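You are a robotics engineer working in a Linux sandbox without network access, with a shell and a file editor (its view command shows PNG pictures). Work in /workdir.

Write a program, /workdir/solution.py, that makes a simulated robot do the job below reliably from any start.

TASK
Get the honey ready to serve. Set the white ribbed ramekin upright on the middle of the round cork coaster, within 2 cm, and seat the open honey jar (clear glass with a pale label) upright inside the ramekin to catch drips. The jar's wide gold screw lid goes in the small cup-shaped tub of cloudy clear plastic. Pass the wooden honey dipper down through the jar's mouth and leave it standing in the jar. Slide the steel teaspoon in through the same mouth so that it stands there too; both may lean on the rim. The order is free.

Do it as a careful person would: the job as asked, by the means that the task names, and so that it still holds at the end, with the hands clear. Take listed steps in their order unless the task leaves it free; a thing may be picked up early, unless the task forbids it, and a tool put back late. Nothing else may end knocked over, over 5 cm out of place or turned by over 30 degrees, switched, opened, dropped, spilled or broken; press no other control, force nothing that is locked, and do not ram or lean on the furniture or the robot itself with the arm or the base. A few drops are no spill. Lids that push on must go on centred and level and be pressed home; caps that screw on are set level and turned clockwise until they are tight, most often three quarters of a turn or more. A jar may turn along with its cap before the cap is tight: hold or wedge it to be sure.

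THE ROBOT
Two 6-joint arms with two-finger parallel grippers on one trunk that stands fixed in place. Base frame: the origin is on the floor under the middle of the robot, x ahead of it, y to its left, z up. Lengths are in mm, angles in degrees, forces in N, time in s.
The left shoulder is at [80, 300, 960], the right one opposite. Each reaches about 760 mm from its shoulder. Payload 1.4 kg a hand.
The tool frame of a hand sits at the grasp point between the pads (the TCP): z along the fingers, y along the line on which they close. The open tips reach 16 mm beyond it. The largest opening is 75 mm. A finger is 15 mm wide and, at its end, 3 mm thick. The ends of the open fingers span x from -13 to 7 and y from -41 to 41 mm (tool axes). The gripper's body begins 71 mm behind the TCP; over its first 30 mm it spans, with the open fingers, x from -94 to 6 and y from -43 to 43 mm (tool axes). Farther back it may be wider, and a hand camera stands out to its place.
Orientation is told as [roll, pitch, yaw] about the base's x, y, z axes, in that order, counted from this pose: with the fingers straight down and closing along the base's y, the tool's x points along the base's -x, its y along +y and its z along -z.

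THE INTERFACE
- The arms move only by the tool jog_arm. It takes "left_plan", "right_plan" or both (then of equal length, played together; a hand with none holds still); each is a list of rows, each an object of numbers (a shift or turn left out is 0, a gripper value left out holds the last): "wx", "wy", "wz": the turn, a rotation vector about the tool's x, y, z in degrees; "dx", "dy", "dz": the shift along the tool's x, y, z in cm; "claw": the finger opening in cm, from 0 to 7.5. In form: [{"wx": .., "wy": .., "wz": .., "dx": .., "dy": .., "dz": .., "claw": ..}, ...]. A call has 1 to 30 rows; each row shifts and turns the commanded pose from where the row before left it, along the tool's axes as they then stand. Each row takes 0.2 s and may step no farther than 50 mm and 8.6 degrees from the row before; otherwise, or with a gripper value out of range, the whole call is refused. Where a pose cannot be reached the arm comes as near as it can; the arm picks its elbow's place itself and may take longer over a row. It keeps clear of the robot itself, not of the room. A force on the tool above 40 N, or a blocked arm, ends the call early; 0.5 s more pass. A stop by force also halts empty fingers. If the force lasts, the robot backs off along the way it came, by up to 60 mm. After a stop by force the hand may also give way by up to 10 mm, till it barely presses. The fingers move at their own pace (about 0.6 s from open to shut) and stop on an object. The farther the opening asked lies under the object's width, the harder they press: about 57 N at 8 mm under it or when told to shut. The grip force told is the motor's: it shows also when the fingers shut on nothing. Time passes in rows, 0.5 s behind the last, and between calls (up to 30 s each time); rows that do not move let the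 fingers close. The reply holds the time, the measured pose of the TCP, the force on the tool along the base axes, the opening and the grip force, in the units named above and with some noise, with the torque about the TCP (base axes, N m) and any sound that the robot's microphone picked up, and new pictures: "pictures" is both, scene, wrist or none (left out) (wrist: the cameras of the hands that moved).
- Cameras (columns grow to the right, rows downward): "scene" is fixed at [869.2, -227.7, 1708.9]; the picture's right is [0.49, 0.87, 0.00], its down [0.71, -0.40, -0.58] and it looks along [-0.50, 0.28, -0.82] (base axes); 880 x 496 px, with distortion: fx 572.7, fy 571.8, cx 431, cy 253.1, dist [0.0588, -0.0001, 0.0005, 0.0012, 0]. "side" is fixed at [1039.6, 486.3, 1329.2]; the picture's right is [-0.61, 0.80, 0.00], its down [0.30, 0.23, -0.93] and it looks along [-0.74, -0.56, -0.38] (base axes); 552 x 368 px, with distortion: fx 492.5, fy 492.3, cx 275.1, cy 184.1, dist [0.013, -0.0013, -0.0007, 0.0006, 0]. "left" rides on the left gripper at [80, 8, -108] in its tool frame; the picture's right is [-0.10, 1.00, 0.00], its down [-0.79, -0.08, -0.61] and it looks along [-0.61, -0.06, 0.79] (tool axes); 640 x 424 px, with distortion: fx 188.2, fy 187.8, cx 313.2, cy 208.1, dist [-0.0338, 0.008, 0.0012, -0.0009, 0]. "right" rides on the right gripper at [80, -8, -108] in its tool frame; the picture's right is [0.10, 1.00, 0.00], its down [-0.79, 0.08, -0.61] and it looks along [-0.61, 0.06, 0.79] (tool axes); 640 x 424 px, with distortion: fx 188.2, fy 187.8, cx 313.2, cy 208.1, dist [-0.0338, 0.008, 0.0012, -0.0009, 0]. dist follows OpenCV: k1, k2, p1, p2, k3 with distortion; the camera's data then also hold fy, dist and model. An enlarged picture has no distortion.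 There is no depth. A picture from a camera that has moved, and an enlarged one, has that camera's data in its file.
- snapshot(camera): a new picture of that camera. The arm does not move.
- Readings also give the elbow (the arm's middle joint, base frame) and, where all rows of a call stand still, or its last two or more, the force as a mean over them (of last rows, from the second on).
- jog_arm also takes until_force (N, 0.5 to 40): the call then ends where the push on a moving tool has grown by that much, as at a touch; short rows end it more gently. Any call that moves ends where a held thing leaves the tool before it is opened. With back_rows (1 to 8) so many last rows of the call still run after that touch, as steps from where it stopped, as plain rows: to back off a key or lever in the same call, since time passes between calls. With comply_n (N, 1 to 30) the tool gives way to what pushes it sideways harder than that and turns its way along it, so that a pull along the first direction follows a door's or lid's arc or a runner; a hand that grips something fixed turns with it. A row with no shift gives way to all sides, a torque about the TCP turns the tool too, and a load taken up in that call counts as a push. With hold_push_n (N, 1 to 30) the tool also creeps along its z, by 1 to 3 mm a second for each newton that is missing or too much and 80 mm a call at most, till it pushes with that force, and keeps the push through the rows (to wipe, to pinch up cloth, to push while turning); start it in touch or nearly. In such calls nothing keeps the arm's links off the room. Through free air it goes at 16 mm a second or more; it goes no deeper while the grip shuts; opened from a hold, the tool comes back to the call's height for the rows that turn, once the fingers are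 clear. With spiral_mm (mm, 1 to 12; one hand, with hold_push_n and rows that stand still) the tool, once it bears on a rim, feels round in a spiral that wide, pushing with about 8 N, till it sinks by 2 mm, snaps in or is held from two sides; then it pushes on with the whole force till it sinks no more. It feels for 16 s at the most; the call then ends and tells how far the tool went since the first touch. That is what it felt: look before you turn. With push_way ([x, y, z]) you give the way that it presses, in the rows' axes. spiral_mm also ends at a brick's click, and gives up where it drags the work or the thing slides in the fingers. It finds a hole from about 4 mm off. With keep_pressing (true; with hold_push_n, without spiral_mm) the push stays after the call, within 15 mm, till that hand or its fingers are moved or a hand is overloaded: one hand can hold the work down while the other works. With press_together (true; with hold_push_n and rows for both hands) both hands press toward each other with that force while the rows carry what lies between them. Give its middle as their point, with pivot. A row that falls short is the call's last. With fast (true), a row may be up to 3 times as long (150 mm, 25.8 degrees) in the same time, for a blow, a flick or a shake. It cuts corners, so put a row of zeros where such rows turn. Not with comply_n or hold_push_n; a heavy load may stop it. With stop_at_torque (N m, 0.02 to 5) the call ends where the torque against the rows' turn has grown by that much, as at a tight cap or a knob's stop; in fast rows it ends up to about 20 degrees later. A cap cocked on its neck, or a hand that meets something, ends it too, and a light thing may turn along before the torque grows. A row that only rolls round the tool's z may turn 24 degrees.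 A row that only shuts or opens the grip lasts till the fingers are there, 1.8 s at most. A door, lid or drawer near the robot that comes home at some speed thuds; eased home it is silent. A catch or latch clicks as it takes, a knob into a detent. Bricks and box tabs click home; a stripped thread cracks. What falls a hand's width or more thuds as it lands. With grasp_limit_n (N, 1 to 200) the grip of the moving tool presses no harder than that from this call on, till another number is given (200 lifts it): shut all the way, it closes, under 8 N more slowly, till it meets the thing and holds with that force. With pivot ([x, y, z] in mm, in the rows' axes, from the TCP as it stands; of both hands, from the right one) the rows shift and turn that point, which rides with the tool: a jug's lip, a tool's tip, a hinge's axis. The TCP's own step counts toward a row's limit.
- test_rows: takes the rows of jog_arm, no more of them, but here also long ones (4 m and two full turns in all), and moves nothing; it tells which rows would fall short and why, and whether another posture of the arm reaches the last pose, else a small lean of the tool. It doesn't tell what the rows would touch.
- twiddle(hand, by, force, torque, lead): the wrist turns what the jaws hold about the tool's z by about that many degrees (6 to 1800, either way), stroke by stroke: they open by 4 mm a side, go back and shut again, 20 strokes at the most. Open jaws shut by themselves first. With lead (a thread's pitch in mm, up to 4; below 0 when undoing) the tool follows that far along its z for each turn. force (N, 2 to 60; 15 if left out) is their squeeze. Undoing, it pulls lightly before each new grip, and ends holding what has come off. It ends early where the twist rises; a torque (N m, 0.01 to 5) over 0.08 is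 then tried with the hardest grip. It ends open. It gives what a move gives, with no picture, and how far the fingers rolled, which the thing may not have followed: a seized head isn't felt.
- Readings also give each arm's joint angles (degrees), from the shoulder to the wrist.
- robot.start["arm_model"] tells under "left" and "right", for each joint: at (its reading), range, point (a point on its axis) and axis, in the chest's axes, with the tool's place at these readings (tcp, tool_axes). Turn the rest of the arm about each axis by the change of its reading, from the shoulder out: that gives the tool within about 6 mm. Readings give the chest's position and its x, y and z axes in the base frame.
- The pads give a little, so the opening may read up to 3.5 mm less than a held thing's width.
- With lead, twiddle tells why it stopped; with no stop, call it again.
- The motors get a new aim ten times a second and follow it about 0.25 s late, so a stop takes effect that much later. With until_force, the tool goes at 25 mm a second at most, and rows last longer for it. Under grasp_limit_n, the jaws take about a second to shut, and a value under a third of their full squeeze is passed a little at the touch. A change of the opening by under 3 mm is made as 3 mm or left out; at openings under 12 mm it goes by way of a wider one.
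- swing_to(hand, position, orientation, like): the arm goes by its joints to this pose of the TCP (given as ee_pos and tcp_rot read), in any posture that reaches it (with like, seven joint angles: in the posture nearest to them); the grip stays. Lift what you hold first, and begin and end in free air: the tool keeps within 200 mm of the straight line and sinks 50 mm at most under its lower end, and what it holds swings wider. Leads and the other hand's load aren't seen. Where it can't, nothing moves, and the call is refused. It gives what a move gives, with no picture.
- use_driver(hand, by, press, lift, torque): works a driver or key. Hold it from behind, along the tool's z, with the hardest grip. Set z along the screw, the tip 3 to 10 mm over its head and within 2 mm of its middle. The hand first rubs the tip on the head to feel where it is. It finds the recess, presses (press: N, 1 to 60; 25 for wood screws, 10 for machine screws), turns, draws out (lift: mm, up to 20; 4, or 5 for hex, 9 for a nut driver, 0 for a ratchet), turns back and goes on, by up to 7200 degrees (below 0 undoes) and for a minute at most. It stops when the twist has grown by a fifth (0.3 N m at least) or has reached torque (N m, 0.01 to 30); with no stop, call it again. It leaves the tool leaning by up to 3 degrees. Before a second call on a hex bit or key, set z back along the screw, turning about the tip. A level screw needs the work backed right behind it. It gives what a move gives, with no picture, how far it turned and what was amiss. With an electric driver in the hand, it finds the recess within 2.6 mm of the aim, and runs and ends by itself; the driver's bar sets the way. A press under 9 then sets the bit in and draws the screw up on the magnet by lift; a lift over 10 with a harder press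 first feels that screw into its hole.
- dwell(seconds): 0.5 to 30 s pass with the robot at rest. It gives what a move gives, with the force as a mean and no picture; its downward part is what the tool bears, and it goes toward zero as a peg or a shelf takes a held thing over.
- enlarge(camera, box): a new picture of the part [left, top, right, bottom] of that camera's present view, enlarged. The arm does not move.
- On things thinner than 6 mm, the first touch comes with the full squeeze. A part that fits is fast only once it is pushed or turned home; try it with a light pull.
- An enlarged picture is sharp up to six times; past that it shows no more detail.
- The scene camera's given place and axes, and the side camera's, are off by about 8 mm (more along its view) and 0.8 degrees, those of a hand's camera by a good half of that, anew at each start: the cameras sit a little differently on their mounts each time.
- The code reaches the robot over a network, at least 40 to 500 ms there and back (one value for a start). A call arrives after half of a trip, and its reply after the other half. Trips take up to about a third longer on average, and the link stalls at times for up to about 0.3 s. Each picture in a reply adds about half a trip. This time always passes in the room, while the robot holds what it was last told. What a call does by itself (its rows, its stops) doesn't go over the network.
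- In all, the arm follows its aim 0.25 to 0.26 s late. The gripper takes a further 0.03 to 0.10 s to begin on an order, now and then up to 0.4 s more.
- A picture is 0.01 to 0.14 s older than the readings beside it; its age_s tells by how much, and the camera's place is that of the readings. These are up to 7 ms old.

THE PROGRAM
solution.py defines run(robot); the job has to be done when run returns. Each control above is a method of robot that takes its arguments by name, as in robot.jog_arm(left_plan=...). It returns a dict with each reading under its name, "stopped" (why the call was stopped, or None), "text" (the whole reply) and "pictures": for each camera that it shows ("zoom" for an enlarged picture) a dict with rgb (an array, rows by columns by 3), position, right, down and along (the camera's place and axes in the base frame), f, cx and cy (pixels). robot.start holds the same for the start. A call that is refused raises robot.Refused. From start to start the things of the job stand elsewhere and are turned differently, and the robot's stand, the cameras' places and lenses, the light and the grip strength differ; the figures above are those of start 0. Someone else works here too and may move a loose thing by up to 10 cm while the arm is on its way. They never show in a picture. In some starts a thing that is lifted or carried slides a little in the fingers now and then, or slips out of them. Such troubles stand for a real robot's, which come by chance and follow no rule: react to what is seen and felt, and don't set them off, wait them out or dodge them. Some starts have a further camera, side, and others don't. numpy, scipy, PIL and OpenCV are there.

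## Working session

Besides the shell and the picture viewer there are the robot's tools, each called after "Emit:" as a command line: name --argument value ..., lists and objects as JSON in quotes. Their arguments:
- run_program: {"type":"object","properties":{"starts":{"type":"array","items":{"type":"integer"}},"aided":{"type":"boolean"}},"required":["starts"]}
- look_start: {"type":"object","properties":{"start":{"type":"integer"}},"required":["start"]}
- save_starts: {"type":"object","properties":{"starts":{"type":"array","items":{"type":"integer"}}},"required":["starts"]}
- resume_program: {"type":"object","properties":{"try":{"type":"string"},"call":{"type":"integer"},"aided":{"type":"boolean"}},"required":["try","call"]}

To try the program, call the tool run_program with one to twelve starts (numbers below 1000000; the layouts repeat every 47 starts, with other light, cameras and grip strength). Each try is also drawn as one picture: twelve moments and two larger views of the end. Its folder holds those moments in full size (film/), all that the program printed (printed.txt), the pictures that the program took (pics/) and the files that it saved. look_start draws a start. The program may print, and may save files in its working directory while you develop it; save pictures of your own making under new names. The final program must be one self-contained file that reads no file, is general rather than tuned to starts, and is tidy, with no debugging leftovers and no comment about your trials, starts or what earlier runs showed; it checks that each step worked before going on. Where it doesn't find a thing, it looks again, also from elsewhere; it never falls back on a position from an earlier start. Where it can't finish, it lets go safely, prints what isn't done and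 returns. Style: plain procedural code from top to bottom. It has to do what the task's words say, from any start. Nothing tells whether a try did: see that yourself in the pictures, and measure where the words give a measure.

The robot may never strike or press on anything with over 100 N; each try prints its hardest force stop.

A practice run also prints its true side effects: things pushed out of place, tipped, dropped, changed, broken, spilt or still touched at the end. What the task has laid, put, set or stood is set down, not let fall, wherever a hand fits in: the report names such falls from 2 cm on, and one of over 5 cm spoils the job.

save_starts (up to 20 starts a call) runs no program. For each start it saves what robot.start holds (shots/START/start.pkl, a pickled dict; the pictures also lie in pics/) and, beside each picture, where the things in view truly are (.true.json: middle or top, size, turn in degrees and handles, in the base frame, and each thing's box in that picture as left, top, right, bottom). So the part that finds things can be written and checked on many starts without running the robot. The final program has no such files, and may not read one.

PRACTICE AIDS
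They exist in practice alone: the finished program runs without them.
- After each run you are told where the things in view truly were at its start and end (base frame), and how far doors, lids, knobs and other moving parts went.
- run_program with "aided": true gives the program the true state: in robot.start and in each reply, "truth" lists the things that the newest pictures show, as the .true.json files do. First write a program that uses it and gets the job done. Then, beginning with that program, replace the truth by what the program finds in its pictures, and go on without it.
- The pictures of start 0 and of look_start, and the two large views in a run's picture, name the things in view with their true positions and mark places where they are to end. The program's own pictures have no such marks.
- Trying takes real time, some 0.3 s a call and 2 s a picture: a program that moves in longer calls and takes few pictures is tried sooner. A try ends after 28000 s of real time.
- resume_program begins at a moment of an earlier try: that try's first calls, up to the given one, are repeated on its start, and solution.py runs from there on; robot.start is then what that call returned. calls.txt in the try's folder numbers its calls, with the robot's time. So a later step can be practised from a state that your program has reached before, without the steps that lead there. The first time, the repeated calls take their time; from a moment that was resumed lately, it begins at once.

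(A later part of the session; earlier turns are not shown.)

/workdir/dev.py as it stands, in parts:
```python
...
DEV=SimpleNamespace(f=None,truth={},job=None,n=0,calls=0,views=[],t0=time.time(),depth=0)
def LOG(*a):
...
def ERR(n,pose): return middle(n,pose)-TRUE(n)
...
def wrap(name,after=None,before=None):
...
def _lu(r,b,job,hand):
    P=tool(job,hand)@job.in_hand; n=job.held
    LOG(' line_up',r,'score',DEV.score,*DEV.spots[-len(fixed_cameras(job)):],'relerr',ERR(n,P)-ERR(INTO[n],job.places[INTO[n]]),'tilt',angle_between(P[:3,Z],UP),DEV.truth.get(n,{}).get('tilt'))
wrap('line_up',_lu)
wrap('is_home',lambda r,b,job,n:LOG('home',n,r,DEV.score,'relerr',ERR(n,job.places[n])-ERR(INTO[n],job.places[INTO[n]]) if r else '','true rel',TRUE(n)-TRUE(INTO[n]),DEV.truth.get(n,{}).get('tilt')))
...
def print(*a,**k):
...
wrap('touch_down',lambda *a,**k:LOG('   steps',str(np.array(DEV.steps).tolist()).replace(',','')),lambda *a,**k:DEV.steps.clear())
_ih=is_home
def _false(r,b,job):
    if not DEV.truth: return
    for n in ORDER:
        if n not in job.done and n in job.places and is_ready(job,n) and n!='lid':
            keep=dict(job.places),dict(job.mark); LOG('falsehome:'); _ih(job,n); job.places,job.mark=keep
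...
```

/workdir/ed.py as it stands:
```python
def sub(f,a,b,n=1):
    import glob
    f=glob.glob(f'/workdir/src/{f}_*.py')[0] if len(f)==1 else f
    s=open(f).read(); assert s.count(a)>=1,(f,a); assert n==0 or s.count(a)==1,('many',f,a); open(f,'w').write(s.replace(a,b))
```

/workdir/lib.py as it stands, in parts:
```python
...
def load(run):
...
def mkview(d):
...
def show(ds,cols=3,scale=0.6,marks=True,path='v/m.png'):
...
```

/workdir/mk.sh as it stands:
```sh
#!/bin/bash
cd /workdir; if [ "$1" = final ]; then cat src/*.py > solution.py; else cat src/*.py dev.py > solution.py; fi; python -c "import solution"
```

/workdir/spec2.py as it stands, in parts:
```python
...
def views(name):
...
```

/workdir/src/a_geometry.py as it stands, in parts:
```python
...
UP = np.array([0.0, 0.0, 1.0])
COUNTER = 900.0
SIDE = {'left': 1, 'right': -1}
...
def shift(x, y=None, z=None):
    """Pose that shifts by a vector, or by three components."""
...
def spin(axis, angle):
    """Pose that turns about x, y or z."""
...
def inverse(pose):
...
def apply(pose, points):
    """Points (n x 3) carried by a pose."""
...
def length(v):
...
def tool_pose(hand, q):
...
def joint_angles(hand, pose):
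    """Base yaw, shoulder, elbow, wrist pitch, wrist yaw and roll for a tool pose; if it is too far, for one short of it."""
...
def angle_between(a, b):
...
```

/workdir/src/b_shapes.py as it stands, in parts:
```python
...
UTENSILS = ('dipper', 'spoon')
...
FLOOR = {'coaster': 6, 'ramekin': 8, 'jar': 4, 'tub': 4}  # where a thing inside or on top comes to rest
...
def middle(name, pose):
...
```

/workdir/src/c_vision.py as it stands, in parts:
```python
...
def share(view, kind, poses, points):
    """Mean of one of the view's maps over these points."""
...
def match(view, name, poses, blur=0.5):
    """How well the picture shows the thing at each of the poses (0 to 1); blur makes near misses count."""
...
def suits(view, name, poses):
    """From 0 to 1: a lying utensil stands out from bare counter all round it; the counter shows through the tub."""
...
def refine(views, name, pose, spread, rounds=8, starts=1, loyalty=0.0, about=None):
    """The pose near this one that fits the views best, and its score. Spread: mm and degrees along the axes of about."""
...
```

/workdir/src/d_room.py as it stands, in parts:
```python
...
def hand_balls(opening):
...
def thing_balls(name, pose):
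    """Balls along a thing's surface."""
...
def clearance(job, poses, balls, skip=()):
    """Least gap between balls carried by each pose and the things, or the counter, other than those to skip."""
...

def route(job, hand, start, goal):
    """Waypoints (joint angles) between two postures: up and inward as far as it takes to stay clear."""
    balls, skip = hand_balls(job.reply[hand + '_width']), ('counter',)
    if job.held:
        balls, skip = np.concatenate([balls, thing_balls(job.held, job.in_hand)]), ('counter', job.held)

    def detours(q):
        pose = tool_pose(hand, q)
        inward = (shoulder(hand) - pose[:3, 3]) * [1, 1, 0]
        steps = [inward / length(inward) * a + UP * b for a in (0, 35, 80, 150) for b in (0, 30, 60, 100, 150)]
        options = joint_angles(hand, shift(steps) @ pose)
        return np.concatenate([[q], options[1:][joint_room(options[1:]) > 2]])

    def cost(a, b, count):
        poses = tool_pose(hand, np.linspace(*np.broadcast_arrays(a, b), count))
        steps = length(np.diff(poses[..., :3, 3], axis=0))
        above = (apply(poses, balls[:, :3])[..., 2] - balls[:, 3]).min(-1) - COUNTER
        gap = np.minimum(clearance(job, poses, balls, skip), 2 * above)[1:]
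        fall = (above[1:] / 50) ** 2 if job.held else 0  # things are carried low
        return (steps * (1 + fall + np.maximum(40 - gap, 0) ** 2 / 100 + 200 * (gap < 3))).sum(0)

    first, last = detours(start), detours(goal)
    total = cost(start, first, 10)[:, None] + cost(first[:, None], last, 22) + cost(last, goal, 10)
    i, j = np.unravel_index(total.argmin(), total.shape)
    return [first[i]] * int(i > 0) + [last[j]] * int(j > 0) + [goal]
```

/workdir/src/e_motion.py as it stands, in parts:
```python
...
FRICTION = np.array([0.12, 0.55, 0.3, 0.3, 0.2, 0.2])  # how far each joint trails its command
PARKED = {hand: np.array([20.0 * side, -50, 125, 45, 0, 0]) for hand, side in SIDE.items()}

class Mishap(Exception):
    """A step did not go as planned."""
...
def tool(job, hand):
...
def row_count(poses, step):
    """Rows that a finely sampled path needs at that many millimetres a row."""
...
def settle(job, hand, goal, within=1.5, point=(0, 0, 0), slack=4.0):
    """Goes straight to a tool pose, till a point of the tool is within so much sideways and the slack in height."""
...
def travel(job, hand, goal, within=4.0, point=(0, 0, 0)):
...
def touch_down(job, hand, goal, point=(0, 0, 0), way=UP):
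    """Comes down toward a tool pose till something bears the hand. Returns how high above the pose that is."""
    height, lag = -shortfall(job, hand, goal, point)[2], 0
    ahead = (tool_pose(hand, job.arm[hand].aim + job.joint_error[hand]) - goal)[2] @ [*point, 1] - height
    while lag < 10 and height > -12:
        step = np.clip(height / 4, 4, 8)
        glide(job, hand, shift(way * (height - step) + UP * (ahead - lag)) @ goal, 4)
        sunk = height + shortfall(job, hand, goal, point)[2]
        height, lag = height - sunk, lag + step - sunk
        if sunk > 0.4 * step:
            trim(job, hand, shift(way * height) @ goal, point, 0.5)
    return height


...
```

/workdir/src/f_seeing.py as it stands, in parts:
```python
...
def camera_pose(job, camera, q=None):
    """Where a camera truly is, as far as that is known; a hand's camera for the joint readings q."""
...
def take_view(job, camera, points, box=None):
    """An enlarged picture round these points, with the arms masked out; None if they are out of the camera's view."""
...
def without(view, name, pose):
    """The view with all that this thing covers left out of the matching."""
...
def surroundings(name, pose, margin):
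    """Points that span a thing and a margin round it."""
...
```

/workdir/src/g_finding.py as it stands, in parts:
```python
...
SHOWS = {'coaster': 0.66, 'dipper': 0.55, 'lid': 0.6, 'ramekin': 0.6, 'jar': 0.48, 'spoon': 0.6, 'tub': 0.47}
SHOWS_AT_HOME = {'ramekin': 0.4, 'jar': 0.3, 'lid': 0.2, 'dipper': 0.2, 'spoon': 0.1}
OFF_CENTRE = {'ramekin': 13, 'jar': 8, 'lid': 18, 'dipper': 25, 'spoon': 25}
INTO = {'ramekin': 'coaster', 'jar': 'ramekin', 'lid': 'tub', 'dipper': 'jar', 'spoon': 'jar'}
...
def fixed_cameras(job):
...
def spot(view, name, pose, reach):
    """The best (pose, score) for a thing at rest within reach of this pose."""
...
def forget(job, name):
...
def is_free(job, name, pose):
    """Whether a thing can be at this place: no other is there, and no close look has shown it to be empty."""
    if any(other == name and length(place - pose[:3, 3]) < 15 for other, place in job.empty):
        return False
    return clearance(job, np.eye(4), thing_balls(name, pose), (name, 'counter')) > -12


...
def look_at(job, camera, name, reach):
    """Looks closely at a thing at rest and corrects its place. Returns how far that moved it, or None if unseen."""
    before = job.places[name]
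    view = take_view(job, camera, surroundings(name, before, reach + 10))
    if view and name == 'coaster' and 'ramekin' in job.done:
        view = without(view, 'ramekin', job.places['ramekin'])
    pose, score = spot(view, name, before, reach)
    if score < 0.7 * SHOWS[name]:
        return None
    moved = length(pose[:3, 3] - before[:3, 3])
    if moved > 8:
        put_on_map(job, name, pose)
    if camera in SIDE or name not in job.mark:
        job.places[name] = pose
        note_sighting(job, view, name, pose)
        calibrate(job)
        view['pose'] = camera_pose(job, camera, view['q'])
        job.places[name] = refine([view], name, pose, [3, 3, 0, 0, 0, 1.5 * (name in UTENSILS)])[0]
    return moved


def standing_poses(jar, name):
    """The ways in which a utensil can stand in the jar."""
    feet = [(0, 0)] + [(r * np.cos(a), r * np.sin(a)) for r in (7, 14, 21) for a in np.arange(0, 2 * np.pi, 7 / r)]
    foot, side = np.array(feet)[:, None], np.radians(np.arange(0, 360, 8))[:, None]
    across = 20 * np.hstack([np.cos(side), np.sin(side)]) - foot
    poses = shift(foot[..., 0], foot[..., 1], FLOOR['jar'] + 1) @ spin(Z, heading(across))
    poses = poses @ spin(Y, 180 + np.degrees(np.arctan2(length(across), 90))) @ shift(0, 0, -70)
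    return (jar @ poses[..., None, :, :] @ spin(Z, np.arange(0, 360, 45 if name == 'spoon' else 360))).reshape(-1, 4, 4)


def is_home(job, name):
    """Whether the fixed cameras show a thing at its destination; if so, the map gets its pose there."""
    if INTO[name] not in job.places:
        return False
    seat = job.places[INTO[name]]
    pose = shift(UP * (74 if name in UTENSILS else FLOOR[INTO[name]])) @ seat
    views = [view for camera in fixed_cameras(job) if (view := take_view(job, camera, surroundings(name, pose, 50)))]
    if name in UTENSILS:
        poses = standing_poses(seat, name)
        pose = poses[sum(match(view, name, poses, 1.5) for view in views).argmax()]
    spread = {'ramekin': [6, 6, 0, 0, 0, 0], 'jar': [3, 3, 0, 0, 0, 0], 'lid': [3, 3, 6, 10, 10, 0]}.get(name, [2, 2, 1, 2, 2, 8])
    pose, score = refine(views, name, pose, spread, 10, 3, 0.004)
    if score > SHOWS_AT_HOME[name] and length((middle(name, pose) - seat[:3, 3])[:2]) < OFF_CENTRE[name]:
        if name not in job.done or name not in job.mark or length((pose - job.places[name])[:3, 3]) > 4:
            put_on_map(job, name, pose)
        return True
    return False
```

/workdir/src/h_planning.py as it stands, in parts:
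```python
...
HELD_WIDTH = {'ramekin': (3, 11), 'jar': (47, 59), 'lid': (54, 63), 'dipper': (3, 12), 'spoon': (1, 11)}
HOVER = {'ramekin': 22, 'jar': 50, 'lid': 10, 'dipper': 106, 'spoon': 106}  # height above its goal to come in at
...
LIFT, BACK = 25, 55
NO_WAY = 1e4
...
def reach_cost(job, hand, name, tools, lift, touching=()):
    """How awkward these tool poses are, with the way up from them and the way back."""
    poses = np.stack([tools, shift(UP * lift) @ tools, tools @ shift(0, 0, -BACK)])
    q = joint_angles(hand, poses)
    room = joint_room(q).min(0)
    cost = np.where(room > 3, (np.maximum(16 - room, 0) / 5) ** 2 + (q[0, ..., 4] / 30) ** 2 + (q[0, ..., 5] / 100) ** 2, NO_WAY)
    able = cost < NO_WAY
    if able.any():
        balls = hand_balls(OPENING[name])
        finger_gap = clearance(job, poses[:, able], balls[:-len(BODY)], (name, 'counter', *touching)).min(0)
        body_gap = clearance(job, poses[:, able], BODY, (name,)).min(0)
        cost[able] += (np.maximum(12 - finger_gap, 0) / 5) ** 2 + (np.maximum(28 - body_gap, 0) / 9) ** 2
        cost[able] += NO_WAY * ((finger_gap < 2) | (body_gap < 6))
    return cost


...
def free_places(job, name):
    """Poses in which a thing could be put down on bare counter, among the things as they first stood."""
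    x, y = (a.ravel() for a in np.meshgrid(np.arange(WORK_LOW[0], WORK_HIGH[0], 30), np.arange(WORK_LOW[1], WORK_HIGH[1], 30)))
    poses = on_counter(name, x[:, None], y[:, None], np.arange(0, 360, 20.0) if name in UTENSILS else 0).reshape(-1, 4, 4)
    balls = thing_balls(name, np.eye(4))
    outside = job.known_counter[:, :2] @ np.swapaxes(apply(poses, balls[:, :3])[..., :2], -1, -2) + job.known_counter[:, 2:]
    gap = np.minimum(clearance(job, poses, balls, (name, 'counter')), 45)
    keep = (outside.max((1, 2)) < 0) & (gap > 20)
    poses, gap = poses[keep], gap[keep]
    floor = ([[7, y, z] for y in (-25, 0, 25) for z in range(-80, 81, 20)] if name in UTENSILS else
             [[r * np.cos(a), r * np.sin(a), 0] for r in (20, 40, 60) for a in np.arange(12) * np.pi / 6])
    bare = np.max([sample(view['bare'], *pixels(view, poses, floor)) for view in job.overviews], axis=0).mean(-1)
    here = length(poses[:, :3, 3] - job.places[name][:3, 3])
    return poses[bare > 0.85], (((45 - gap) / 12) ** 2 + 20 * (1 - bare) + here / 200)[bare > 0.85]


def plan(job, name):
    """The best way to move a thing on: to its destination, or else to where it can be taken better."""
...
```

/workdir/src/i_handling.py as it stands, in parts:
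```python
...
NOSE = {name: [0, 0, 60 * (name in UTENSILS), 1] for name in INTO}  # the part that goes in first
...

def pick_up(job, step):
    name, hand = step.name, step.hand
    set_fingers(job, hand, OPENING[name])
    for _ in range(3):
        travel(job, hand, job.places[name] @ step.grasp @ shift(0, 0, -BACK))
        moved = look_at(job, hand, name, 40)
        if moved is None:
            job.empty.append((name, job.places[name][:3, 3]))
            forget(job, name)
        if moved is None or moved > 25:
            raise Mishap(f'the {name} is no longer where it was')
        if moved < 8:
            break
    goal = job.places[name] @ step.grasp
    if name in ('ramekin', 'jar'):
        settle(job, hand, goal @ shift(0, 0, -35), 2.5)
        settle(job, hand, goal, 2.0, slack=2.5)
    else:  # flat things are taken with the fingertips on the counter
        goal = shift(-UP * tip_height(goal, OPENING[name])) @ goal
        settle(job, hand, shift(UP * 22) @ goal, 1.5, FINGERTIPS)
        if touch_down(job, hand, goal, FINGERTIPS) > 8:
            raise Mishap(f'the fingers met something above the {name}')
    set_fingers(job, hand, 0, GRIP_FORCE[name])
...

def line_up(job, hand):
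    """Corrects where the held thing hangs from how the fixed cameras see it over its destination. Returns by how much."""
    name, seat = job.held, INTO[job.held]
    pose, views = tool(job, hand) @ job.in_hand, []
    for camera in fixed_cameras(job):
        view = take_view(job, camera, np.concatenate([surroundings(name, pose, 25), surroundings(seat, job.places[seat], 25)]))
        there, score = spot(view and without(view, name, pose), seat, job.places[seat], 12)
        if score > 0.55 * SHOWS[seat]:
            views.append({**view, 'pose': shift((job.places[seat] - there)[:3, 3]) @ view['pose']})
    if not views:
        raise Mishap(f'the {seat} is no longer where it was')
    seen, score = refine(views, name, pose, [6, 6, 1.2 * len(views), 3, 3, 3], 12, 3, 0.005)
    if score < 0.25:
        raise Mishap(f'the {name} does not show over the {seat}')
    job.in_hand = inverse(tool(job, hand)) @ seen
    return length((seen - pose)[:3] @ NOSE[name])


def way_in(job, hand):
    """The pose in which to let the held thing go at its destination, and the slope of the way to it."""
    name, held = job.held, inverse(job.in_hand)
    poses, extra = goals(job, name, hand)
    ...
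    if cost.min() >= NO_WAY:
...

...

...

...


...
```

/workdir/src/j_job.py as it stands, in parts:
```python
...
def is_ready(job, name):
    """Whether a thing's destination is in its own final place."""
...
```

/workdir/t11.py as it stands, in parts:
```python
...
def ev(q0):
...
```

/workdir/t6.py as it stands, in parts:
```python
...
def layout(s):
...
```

```bash
cd /workdir && cat > t12.py <<'E'
from lib import *
import os
for run in sorted(glob.glob('runs/02[23]_start*')):
    V=pickle.load(open(run+'/views.pkl','rb')); out=[]
    for d in V:
        if d['who']=='look_at' and d['camera'] in SIDE:
            n=min(d['places'],key=lambda n:length(d['target']-middle(n,d['places'][n])))
            if n=='lid' and 'lid0' in out[:0]: continue
            v=mkview(d); p,s=spot(v,n,d['places'][n],40)
            out.append(f"{n[:3]} m{match(v,n,p):.2f} s{float(suits(v,n,p)):.2f} d{length((p-d['places'][n])[:3,3]):.0f}")
    print(run[5:],' | '.join(out[:9]))
E
python t12.py
```

```text
022_start0 lid m0.65 s1.00 d2 | lid m0.62 s1.00 d12 | lid m0.65 s1.00 d1 | lid m0.63 s1.00 d10 | lid m0.64 s1.00 d0 | lid m0.64 s1.00 d9 | lid m0.65 s1.00 d0 | lid m0.66 s1.00 d12 | lid m0.64 s1.00 d0
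022_start5 lid m0.67 s1.00 d2 | ram m0.71 s1.00 d3 | jar m0.43 s1.00 d4
022_start7 lid m0.72 s1.00 d3 | lid m0.44 s1.00 d17 | lid m0.48 s1.00 d4 | lid m0.50 s1.00 d8 | lid m0.50 s1.00 d10 | lid m0.55 s1.00 d0 | lid m0.53 s1.00 d9 | lid m0.52 s1.00 d1 | lid m0.51 s1.00 d9
022_start9 lid m0.61 s1.00 d4 | ram m0.79 s1.00 d2 | jar m0.54 s1.00 d3 | dip m0.86 s1.00 d1 | spo m0.76 s0.87 d5 | spo m0.78 s1.00 d2 | spo m0.83 s1.00 d2 | spo m0.84 s1.00 d2
023_start0 lid m0.66 s1.00 d2 | ram m0.76 s1.00 d4 | jar m0.45 s1.00 d6 | dip m0.88 s1.00 d1 | dip m0.74 s1.00 d4
023_start1 lid m0.56 s1.00 d3 | ram m0.56 s1.00 d5 | jar m0.26 s1.00 d2
023_start2 lid m0.70 s1.00 d4 | ram m0.65 s1.00 d4 | jar m0.38 s1.00 d17 | jar m0.40 s1.00 d2 | dip m0.82 s1.00 d4 | spo m0.83 s0.99 d7 | spo m0.58 s0.60 d7
023_start21 lid m0.76 s1.00 d2 | ram m0.55 s1.00 d2 | jar m0.31 s1.00 d2
023_start26 lid m0.63 s1.00 d1 | ram m0.62 s1.00 d5 | ram m0.56 s1.00 d7 | jar m0.22 s1.00 d12 | jar m0.25 s1.00 d15 | jar m0.26 s1.00 d18
023_start43 lid m0.73 s1.00 d8 | lid m0.78 s1.00 d3 | lid m0.80 s1.00 d2 | ram m0.67 s1.00 d4 | jar m0.52 s1.00 d5 | dip m0.82 s1.00 d2 | dip m0.84 s1.00 d2 | spo m0.83 s0.98 d6 | spo m0.76 s1.00 d1
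023_start5 lid m0.65 s1.00 d2 | ram m0.72 s1.00 d2 | jar m0.46 s1.00 d4 | dip m0.70 s1.00 d4 | dip m0.71 s1.00 d2 | spo m0.77 s1.00 d4 | spo m0.80 s0.99 d4 | spo m0.86 s0.85 d2 | spo m0.86 s0.83 d1
023_start7 lid m0.70 s1.00 d2 | ram m0.80 s1.00 d1 | jar m0.47 s1.00 d5 | dip m0.87 s1.00 d4 | dip m0.86 s1.00 d1 | dip m0.93 s1.00 d4 | spo m0.86 s0.92 d5 | spo m0.79 s1.00 d6
```

```bash
cd /workdir && cat > t10.py <<'E'
from lib import *
V=load('023_start5'); ds=[d for d in V if d['call'] in (301,302,455,457,444,445)]
V=load('023_start43'); ds+=[d for d in V if d['who']=='is_home'][-2:]
V=load('022_start9'); ds+=[d for d in V if d['who']=='is_home'][-2:]
show(ds,4,0.62)
E
python t10.py
```

```text
(no output)
```

View /workdir/v/m.png

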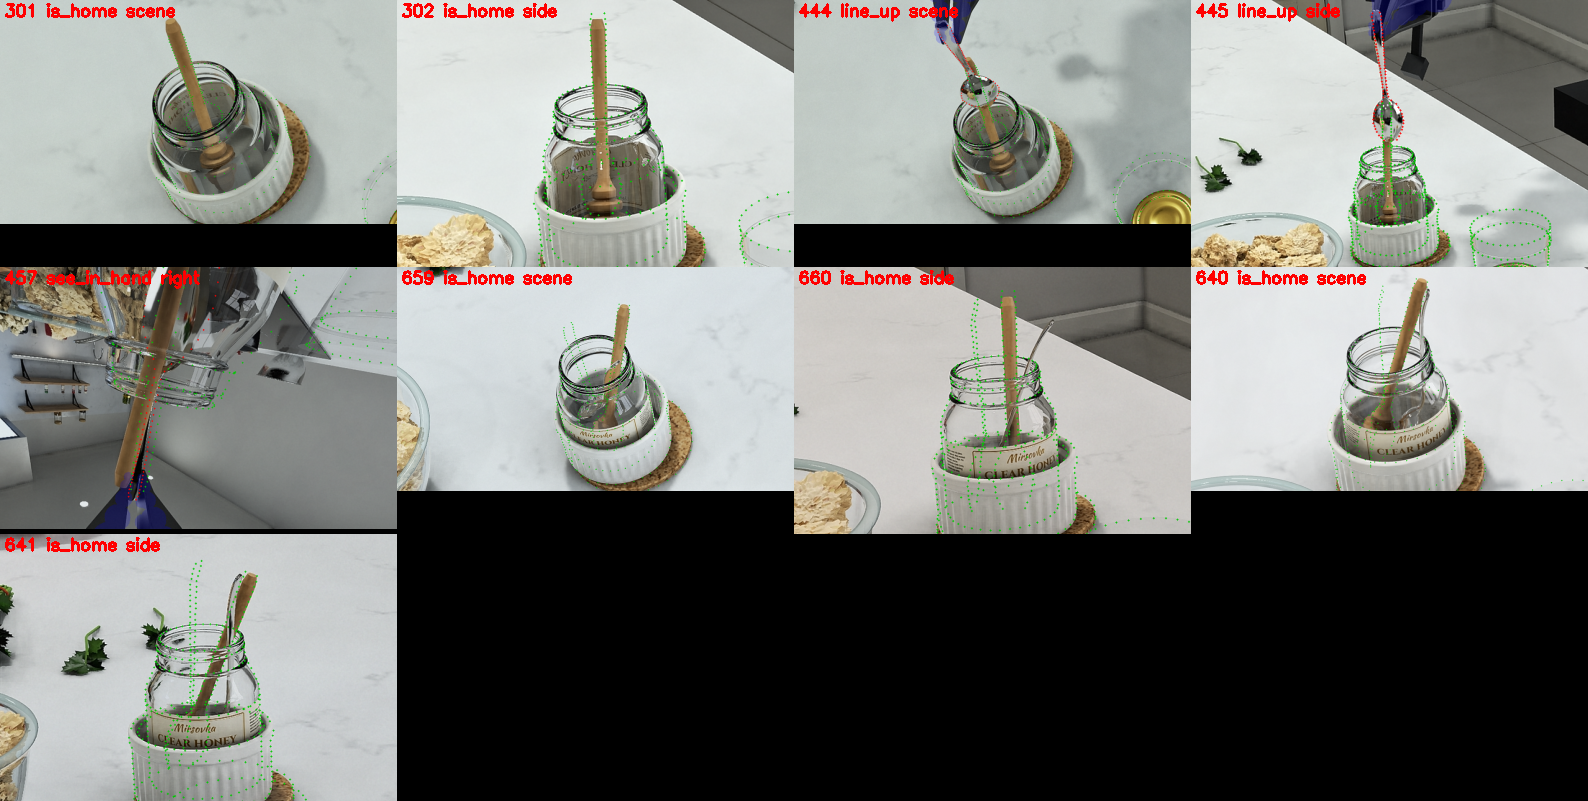

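```bash
cd /workdir && cat >> t11.py <<'E'
print(ev([20,-58,85,72,32,-82]))
E
python t11.py | tail -1; python - <<'E'
from ed import sub
sub('e',"PARKED = {hand: np.array([20.0 * side, -50, 125, 45, 0, 0]) for hand, side in SIDE.items()}",
 "# Parked, an arm is out of the fixed cameras' way, and its own camera overlooks the counter.\nPARKED = {hand: np.array([20.0 * side, -58, 85, 72, -32 * side, 82 * side]) for hand, side in SIDE.items()}")
sub('e',"    while lag < 10 and height > -12:\n","    while lag < (4 if job.held and height < 5 else 10) and height > -12:  # pressing would push a held thing outward\n")
sub('d',"for a in (0, 35, 80, 150) for b","for a in (0, -50, 35, 80, 150) for b")
sub('d','''        fall = (above[1:] / 50) ** 2 if job.held else 0  # things are carried low
        return (steps * (1 + fall + np.maximum(40 - gap, 0) ** 2 / 100 + 200 * (gap < 3))).sum(0)
''','''        risk = fall_risk(job, poses[1:] @ job.in_hand, above[1:]) if job.held else 0
        return (steps * (1 + risk + np.maximum(40 - gap, 0) ** 2 / 100 + 200 * (gap < 3))).sum(0)
''')
sub('d','''def route(job''','''def overhang(job, points):
    """How far points lie outside the part of the counter that is known from the things on it."""
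    return (points[..., :2] @ job.known_counter[:, :2].T + job.known_counter[:, 2]).max(-1)


def fall_risk(job, poses, height):
    """The held thing is carried low, well inside the counter and not over other things."""
    below = middle(job.held, poses) * [1, 1, 0] + UP * COUNTER
    gap = clearance(job, shift(below), np.array([[0, 0, 5, 25.0]]), ('counter', job.held))
    return (height / 50) ** 2 + (np.maximum(overhang(job, below) + 50, 0) / 20) ** 2 + np.clip(20 - gap, 0, 40) / 20


def route(job''')
sub('h','''    outside = job.known_counter[:, :2] @ np.swapaxes(apply(poses, balls[:, :3])[..., :2], -1, -2) + job.known_counter[:, 2:]
    gap = np.minimum(clearance(job, poses, balls, (name, 'counter')), 45)
    keep = (outside.max((1, 2)) < 0) & (gap > 20)
''','''    gap = np.minimum(clearance(job, poses, balls, (name, 'counter')), 45)
    keep = (overhang(job, apply(poses, balls[:, :3])).max(-1) < 0) & (gap > 20)
''')
sub('h','''    cost = np.where(room > 3, (np.maximum(16 - room, 0) / 5) ** 2 + (q[0, ..., 4] / 30) ** 2 + (q[0, ..., 5] / 100) ** 2, NO_WAY)
''','''    cost = (np.maximum(16 - room, 0) / 5) ** 2 + np.maximum(5 - room, 0) ** 2 + (q[0, ..., 4] / 30) ** 2 + (q[0, ..., 5] / 100) ** 2
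    cost[room < 1] = NO_WAY
''')
sub('g','''    if any(other == name and length(place - pose[:3, 3]) < 15 for other, place in job.empty):''','''    if sum(other == name and length(place - pose[:3, 3]) < 15 for other, place in job.empty) > 1:''')
sub('g',"no other is there, and no close look has shown it to be empty","no other is there, and close looks have not shown it empty twice")
sub('g',"    if score < 0.7 * SHOWS[name]:","    if score < 0.62 * SHOWS[name]:")
sub('g','''def standing_poses(''','''def views_at_seat(job, name, pose, busy=None):
    """Views of a thing at or over its destination, each set right by where it shows the destination."""
    seat, views, missed = INTO[name], [], 0
    place = job.places[seat]
    for camera in job.mount:
        view = camera != busy and take_view(job, camera, np.concatenate([surroundings(name, pose, 25), surroundings(seat, place, 25)]))
        if view:
            rest = without(view, name, pose)
            there, score = spot(rest, seat, place, 30 if camera in SIDE else 12)
            if score > 0.55 * SHOWS[seat]:
                views.append({**view, 'pose': shift((place - there)[:3, 3]) @ view['pose']})
            else:
                missed += share(rest, 'clear', np.eye(4), thing_balls(seat, place)[:, :3]) > 0.6
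    if busy and missed and not views:
        raise Mishap(f'the {seat} is no longer where it was')
    return views


def standing_poses(''')
sub('g','''    views = [view for camera in fixed_cameras(job) if (view := take_view(job, camera, surroundings(name, pose, 50)))]
    if name in UTENSILS:
''','''    views = views_at_seat(job, name, pose) if name in UTENSILS else []
    views = views or [view for camera in fixed_cameras(job) if (view := take_view(job, camera, surroundings(name, pose, 50)))]
    if not views:
        return False
    if name in UTENSILS:
''')
sub('g',"OFF_CENTRE = {'ramekin': 13,","OFF_CENTRE = {'ramekin': 17,")
s=open('src/i_handling.py').read(); i=s.index('def line_up('); j=s.index('def way_in(')
s=s[:i]+'''def line_up(job, hand):
    """Corrects where the held thing hangs from how the other cameras see it over its destination. Returns by how much."""
    name, pose = job.held, tool(job, hand) @ job.in_hand
    views = views_at_seat(job, name, pose, hand)
    seen, score = refine(views, name, pose, [6, 6, 3, 3, 3, 3], 12, 3, 0.005) if views else (pose, 0)
    if score < 0.25:
        return 0.0
    job.in_hand = inverse(tool(job, hand)) @ seen
    return length((seen - pose)[:3] @ NOSE[name])


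'''+s[j:]
open('src/i_handling.py','w').write(s)
sub('i','''    for _ in range(3):
        travel(job, hand, job.places[name] @ step.grasp @ shift(0, 0, -BACK))
        moved = look_at(job, hand, name, 40)
        if moved is None:
            job.empty.append((name, job.places[name][:3, 3]))
            forget(job, name)
        if moved is None or moved > 25:
            raise Mishap(f'the {name} is no longer where it was')
        if moved < 8:
            break
    goal = job.places[name] @ step.grasp
''','''    sight_target(job, step)
    goal = job.places[name] @ step.grasp
''')
sub('i','''def pick_up(job, step):''','''def sight_target(job, step):
    """Brings the hand up to a thing, and has its own camera tell exactly where the thing is."""
    name, hand, back = step.name, step.hand, BACK
    steeper = max(angle_between((job.places[name] @ step.grasp)[:3, Z], -UP) - 52, 0)  # so that the camera looks down on it
    for _ in range(4):
        travel(job, hand, job.places[name] @ step.grasp @ spin(Y, steeper) @ shift(0, 0, -back))
        moved = look_at(job, hand, name, 40)
        if moved is None and back > BACK:
            job.empty.append((name, job.places[name][:3, 3]))
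            forget(job, name)
            raise Mishap(f'the {name} is no longer where it was')
        if moved is None:
            back += 45
        elif moved > 25:
            raise Mishap(f'the {name} has moved')
        elif moved < 8:
            break
    if steeper or back > BACK:
        settle(job, hand, job.places[name] @ step.grasp @ shift(0, 0, -BACK), 4)


def pick_up(job, step):''')
s=open('dev.py').read()
s=s.replace("*DEV.spots[-len(fixed_cameras(job)):],'relerr'","'pre',b,'relerr'").replace("wrap('line_up',_lu)","""wrap('line_up',_lu,lambda job,hand:ERR(job.held,tool(job,hand)@job.in_hand)-ERR(INTO[job.held],job.places[INTO[job.held]]))
wrap('views_at_seat',lambda r,b,job,name,pose,busy=None:LOG('  seat',*DEV.spots[b:],*[f"{v['camera']}{(v['pose']-camera_pose(job,v['camera'],v['q']))[:2,3]}" for v in r]),lambda *a,**k:len(DEV.spots))
def _after(r,b,job,hand,o):
    if b in UTENSILS and job.places[b][2,3]>950: take_view(job,hand,surroundings('spoon',shift(0,0,74)@job.places['jar'],45))
wrap('let_go',_after,lambda job,hand,o:job.held)""")
s=s.replace("if n not in job.done and n in job.places and is_ready(job,n) and n!='lid':","if n not in job.done and n in job.places and is_ready(job,n) and n not in ('lid','ramekin') and (n,'dipper' in job.done) not in DEV.fh:\n            DEV.fh.add((n,'dipper' in job.done))").replace("_ih=is_home","_ih=is_home; DEV.fh=set()")
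open('dev.py','w').write(s)
E
cat > t13.py <<'E'
from t6 import *
# routes offline: how far out of the hull / how high things are carried
for s in map(int,sys.argv[1:]):
    job=SimpleNamespace(places=layout(s),held=None,reply={'left_width':8,'right_width':8})
    job.known_counter=ConvexHull(np.concatenate([thing_balls(n,p)[:,:2] for n,p in job.places.items()])).equations
    v={'pose':shift(550,0,2000)@spin(Y,180),'lens':np.array([[100,0,100],[0,100,100],[0,0,1.]]),'bare':np.ones((200,200),np.float32)}; job.overviews=[v]
    line=f'{s}: '
    for n in ('lid','ramekin','jar','dipper','spoon'):
        for k in range(3):
            p=plan(job,n); h=p.hand; T=job.places[n]@p.grasp; job.held=n; job.in_hand=inverse(p.held)
            job.reply[h+'_width']=np.mean(HELD_WIDTH[n])
            if p.stop is None: end,way=way_in(job,h); G=shift(way*HOVER[n]+UP*6)@end@p.held
            else: G=shift(UP*LIFT)@p.stop@p.held
            path=[joint_angles(h,shift(UP*LIFT)@T)]; t0=time.time()
            for w in route(job,h,path[0],joint_angles(h,G)):
                c=row_count(tool_pose(h,np.linspace(path[-1],w,20)),14); path+=[*np.linspace(path[-1],w,c+1)[1:]]
            P=tool_pose(h,np.array(path)); B=np.concatenate([hand_balls(job.reply[h+'_width']),thing_balls(n,job.in_hand)])
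            low=(apply(P@job.in_hand,thing_balls(n,np.eye(4))[:,:3])[...,2]).min(-1)-900
            line+=f"{n[:3]}{'>' if p.stop is not None else ''} n{len(path)} out{overhang(job,middle(n,P@job.in_hand)).max():.0f} h{low.max():.0f} g{clearance(job,P,B,(n,'counter'))[:-1].min():.0f} | "
            job.held=None
            if p.stop is None: break
            job.places[n]=p.stop
        job.places[n]=end if n in UTENSILS else shift(job.places[INTO[n]][:3,3]+UP*FLOOR[INTO[n]])
    print(line,flush=True)
E
(python t13.py 0 5 7 9 > /tmp/a.txt & python t13.py 21 26 43 2 > /tmp/b.txt; wait); cat /tmp/a.txt /tmp/b.txt
```

```text
(np.float64(0.0023333333333333335), np.float64(27.10930878199005), array([ 160.,  281., 1302.]), array([  72.,  383., 1307.]), array([164.,  43.]), array([433., 211.]))
0: lid n17 out-29 h96 g23 | ram n18 out-43 h64 g35 | jar n16 out-49 h85 g21 | dip> n31 out-14 h30 g33 | dip n69 out-14 h143 g21 | spo> n28 out-5 h33 g36 | spo n58 out-25 h140 g-4 | 
5: lid n16 out-29 h101 g24 | ram n17 out-38 h55 g30 | jar n18 out-35 h100 g24 | dip n49 out-20 h140 g15 | spo> n50 out0 h132 g10 | spo n61 out-36 h144 g5 | 
7: lid n18 out-41 h101 g26 | ram n15 out-33 h36 g29 | jar n19 out-35 h100 g25 | dip n66 out-44 h144 g22 | spo> n36 out11 h34 g22 | spo n65 out-12 h170 g3 | 
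9: lid n17 out-36 h96 g23 | ram n20 out-43 h41 g30 | jar n17 out-48 h85 g20 | dip n59 out-0 h140 g18 | spo> n38 out0 h35 g26 | spo n61 out-36 h144 g5 | 
21: lid n17 out-29 h88 g14 | ram n14 out-38 h55 g29 | jar n19 out-34 h100 g21 | dip> n21 out-23 h30 g36 | dip n62 out-23 h140 g15 | spo> n48 out11 h62 g13 | spo n59 out-38 h143 g4 | 
26: lid n22 out-37 h88 g14 | ram> n9 out-43 h25 g36 | ram n23 out-50 h64 g9 | jar n20 out-34 h100 g24 | dip n62 out-22 h141 g17 | spo n49 out-3 h143 g8 | 
43: lid n19 out-37 h97 g23 | ram n19 out-38 h55 g30 | jar n17 out-49 h85 g20 | dip> n28 out0 h30 g151 | dip n61 out-49 h143 g22 | spo n72 out0 h152 g2 | 
2: lid n19 out-30 h93 g18 | ram n20 out-32 h35 g24 | jar n19 out-34 h100 g24 | dip n64 out-35 h143 g21 | spo> n35 out-0 h92 g13 | spo> n31 out-18 h32 g26 | spo n48 out-18 h141 g5 | 
```

```bash
cd /workdir && python - <<'E'
from ed import sub
sub('e',"14 if job.held else 30","30 if not job.held else 22 if job.held in UTENSILS else 15")
E
./mk.sh
```

```text
(no output)
```

Emit:
run_program --starts '[0,1,5,7,21,26]' --aided true

```text
start 0: the program ran to its end; ended at 22 s after 16 calls; force stops 0; side effects: none; picture: runs/024_start0/film.png
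truly, at the start (base frame, mm): ramekin middle [545.0, -221.0, 923.0], turned -89.0 degrees; coaster middle [589.0, -43.0, 903.0], turned 84.0 degrees; honey jar middle [467.0, 15.0, 948.0], turned 106.0 degrees; lid middle [460.0, 110.0, 907.0], turned -90.0 degrees; clear plastic tub middle [621.0, 129.0, 936.0], turned 76.0 degrees; honey dipper middle [451.0, -108.0, 912.0], turned 179.0 degrees; honey jar top [467.0, 15.0, 904.0], turned 106.0 degrees; teaspoon middle [547.0, 266.0, 907.0], turned 125.0 degrees; parsley sprig middle [662.0, -378.0, 909.0], turned 94.0 degrees; parsley sprig middle [712.0, -335.0, 909.0], turned 86.0 degrees
truly, at the end (base frame, mm): ramekin middle [545.0, -221.0, 923.0], turned -89.0 degrees; coaster middle [589.0, -43.0, 903.0], turned 84.0 degrees; honey jar middle [467.0, 15.0, 948.0], turned 106.0 degrees; lid middle [460.0, 110.0, 907.0], turned -90.0 degrees; clear plastic tub middle [621.0, 129.0, 936.0], turned 76.0 degrees; honey dipper middle [451.0, -108.0, 912.0], turned 179.0 degrees; honey jar top [467.0, 15.0, 904.0], turned 106.0 degrees; teaspoon middle [547.0, 266.0, 907.0], turned 125.0 degrees
Giving up: row 1 steps farther than a row can; nothing moved.
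Not done: the lid is not at the tub.
Not done: the ramekin is not at the coaster.
Not done: the jar is not at the ramekin.
Not done: the dipper is not at the jar.
Not done: the spoon is not at the jar.

start 1: the program ran to its end; ended at 7 s after 2 calls; force stops 0; side effects: none; picture: runs/024_start1/film.png
truly, at the start (base frame, mm): ramekin middle [651.0, -302.0, 923.0], turned -146.0 degrees; coaster middle [726.0, -164.0, 903.0], turned 175.0 degrees; honey jar middle [528.0, -119.0, 948.0], turned 70.0 degrees; lid middle [560.0, 10.0, 907.0], turned -90.0 degrees; clear plastic tub middle [715.0, -20.0, 936.0], turned -36.0 degrees; honey dipper middle [521.0, -264.0, 912.0], turned -87.0 degrees; honey jar top [528.0, -119.0, 904.0], turned 70.0 degrees; teaspoon middle [635.0, 255.0, 907.0], turned 35.0 degrees; parsley sprig middle [762.0, -478.0, 909.0], turned 94.0 degrees; parsley sprig middle [812.0, -435.0, 909.0], turned 86.0 degrees
truly, at the end (base frame, mm): ramekin middle [651.0, -302.0, 923.0], turned -146.0 degrees; coaster middle [726.0, -164.0, 903.0], turned 175.0 degrees; honey jar middle [528.0, -119.0, 948.0], turned 70.0 degrees; lid middle [560.0, 10.0, 907.0], turned -90.0 degrees; clear plastic tub middle [715.0, -20.0, 936.0], turned -36.0 degrees; honey dipper middle [521.0, -264.0, 912.0], turned -87.0 degrees; honey jar top [528.0, -119.0, 904.0], turned 70.0 degrees; teaspoon middle [635.0, 255.0, 907.0], turned 35.0 degrees; parsley sprig middle [762.0, -478.0, 909.0], turned 94.0 degrees; parsley sprig middle [812.0, -435.0, 909.0], turned 86.0 degrees
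Giving up: the left arm stopped: it cannot follow.
Not done: the lid is not at the tub.
Not done: the ramekin is not at the coaster.
Not done: the jar is not at the ramekin.
Not done: the dipper is not at the jar.
Not done: the spoon is not at the jar.

start 5: the program ran to its end; ended at 6 s after 2 calls; force stops 0; side effects: none; picture: runs/024_start5/film.png
truly, at the start (base frame, mm): ramekin middle [582.0, -197.0, 923.0], turned 49.0 degrees; coaster middle [616.0, -34.0, 903.0], turned 129.0 degrees; honey jar middle [452.0, -33.0, 948.0], turned 1.0 degrees; lid middle [460.0, 110.0, 907.0], turned -90.0 degrees; clear plastic tub middle [570.0, 110.0, 936.0], turned 72.0 degrees; honey dipper middle [441.0, -240.0, 912.0], turned -108.0 degrees; honey jar top [452.0, -33.0, 904.0], turned 1.0 degrees; teaspoon middle [522.0, 363.0, 907.0], turned 57.0 degrees; parsley sprig middle [662.0, -378.0, 909.0], turned 94.0 degrees; parsley sprig middle [712.0, -335.0, 909.0], turned 86.0 degrees
truly, at the end (base frame, mm): ramekin middle [582.0, -197.0, 923.0], turned 49.0 degrees; coaster middle [616.0, -34.0, 903.0], turned 129.0 degrees; honey jar middle [452.0, -33.0, 948.0], turned 1.0 degrees; lid middle [460.0, 110.0, 907.0], turned -90.0 degrees; clear plastic tub middle [570.0, 110.0, 936.0], turned 72.0 degrees; honey dipper middle [441.0, -240.0, 912.0], turned -108.0 degrees; honey jar top [452.0, -33.0, 904.0], turned 1.0 degrees; teaspoon middle [522.0, 363.0, 907.0], turned 57.0 degrees; parsley sprig middle [662.0, -378.0, 909.0], turned 94.0 degrees; parsley sprig middle [712.0, -335.0, 909.0], turned 86.0 degrees
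Giving up: the left arm stopped: it cannot follow.
Not done: the lid is not at the tub.
Not done: the ramekin is not at the coaster.
Not done: the jar is not at the ramekin.
Not done: the dipper is not at the jar.
Not done: the spoon is not at the jar.

start 7: the program ran to its end; ended at 21 s after 16 calls; force stops 0; side effects: none; picture: runs/024_start7/film.png
truly, at the start (base frame, mm): ramekin middle [554.0, -200.0, 923.0], turned 69.0 degrees; coaster middle [602.0, -13.0, 903.0], turned -94.0 degrees; honey jar middle [419.0, 12.0, 948.0], turned 27.0 degrees; lid middle [460.0, 110.0, 907.0], turned -90.0 degrees; clear plastic tub middle [553.0, 124.0, 936.0], turned -22.0 degrees; honey dipper middle [457.0, -79.0, 912.0], turned 11.0 degrees; honey jar top [419.0, 12.0, 904.0], turned 27.0 degrees; teaspoon middle [455.0, 341.0, 907.0], turned 179.0 degrees; parsley sprig middle [662.0, -378.0, 909.0], turned 94.0 degrees; parsley sprig middle [712.0, -335.0, 909.0], turned 86.0 degrees
truly, at the end (base frame, mm): ramekin middle [554.0, -200.0, 923.0], turned 69.0 degrees; coaster middle [602.0, -13.0, 903.0], turned -94.0 degrees; honey jar middle [419.0, 12.0, 948.0], turned 27.0 degrees; lid middle [460.0, 110.0, 907.0], turned -90.0 degrees; clear plastic tub middle [553.0, 124.0, 936.0], turned -22.0 degrees; honey dipper middle [457.0, -79.0, 912.0], turned 11.0 degrees; honey jar top [419.0, 12.0, 904.0], turned 27.0 degrees; teaspoon middle [455.0, 341.0, 907.0], turned 179.0 degrees
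Giving up: row 1 steps farther than a row can; nothing moved.
Not done: the lid is not at the tub.
Not done: the ramekin is not at the coaster.
Not done: the jar is not at the ramekin.
Not done: the dipper is not at the jar.
Not done: the spoon is not at the jar.

start 21: the program ran to its end; ended at 21 s after 16 calls; force stops 0; side effects: none; picture: runs/024_start21/film.png
truly, at the start (base frame, mm): ramekin middle [637.0, -191.0, 923.0], turned -178.0 degrees; coaster middle [686.0, -67.0, 903.0], turned 109.0 degrees; honey jar middle [515.0, -8.0, 948.0], turned 89.0 degrees; lid middle [560.0, 110.0, 907.0], turned -90.0 degrees; clear plastic tub middle [708.0, 96.0, 936.0], turned -180.0 degrees; honey dipper middle [594.0, -58.0, 912.0], turned -90.0 degrees; honey jar top [515.0, -8.0, 904.0], turned 89.0 degrees; teaspoon middle [692.0, 249.0, 907.0], turned 57.0 degrees; parsley sprig middle [762.0, -378.0, 909.0], turned 94.0 degrees; parsley sprig middle [812.0, -335.0, 909.0], turned 86.0 degrees
truly, at the end (base frame, mm): ramekin middle [637.0, -191.0, 923.0], turned -178.0 degrees; coaster middle [686.0, -67.0, 903.0], turned 109.0 degrees; honey jar middle [515.0, -8.0, 948.0], turned 89.0 degrees; lid middle [560.0, 110.0, 907.0], turned -90.0 degrees; clear plastic tub middle [708.0, 96.0, 936.0], turned -180.0 degrees; honey dipper middle [594.0, -58.0, 912.0], turned -90.0 degrees; honey jar top [515.0, -8.0, 904.0], turned 89.0 degrees; teaspoon middle [692.0, 249.0, 907.0], turned 57.0 degrees
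Giving up: row 1 steps farther than a row can; nothing moved.
Not done: the lid is not at the tub.
Not done: the ramekin is not at the coaster.
Not done: the jar is not at the ramekin.
Not done: the dipper is not at the jar.
Not done: the spoon is not at the jar.

start 26: the program ran to its end; ended at 15 s after 5 calls; force stops 0; side effects: none; picture: runs/024_start26/film.png
truly, at the start (base frame, mm): ramekin middle [635.0, -176.0, 923.0], turned -162.0 degrees; coaster middle [691.0, 72.0, 903.0], turned 78.0 degrees; honey jar middle [519.0, -1.0, 948.0], turned 8.0 degrees; lid middle [560.0, 110.0, 907.0], turned -90.0 degrees; clear plastic tub middle [726.0, 244.0, 936.0], turned 82.0 degrees; honey dipper middle [514.0, -241.0, 912.0], turned 72.0 degrees; honey jar top [519.0, -1.0, 904.0], turned 8.0 degrees; teaspoon middle [522.0, 287.0, 907.0], turned 86.0 degrees; parsley sprig middle [762.0, -378.0, 909.0], turned 94.0 degrees; parsley sprig middle [812.0, -335.0, 909.0], turned 86.0 degrees
truly, at the end (base frame, mm): ramekin middle [635.0, -176.0, 923.0], turned -162.0 degrees; coaster middle [691.0, 72.0, 903.0], turned 78.0 degrees; honey jar middle [519.0, -1.0, 948.0], turned 8.0 degrees; lid middle [560.0, 110.0, 907.0], turned -90.0 degrees; clear plastic tub middle [726.0, 244.0, 936.0], turned 82.0 degrees; honey dipper middle [514.0, -241.0, 912.0], turned 72.0 degrees; honey jar top [519.0, -1.0, 904.0], turned 8.0 degrees; teaspoon middle [522.0, 287.0, 907.0], turned 86.0 degrees
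Giving up: the right arm stopped: it cannot follow.
Not done: the lid is not at the tub.
Not done: the ramekin is not at the coaster.
Not done: the jar is not at the ramekin.
Not done: the dipper is not at the jar.
Not done: the spoon is not at the jar.
```

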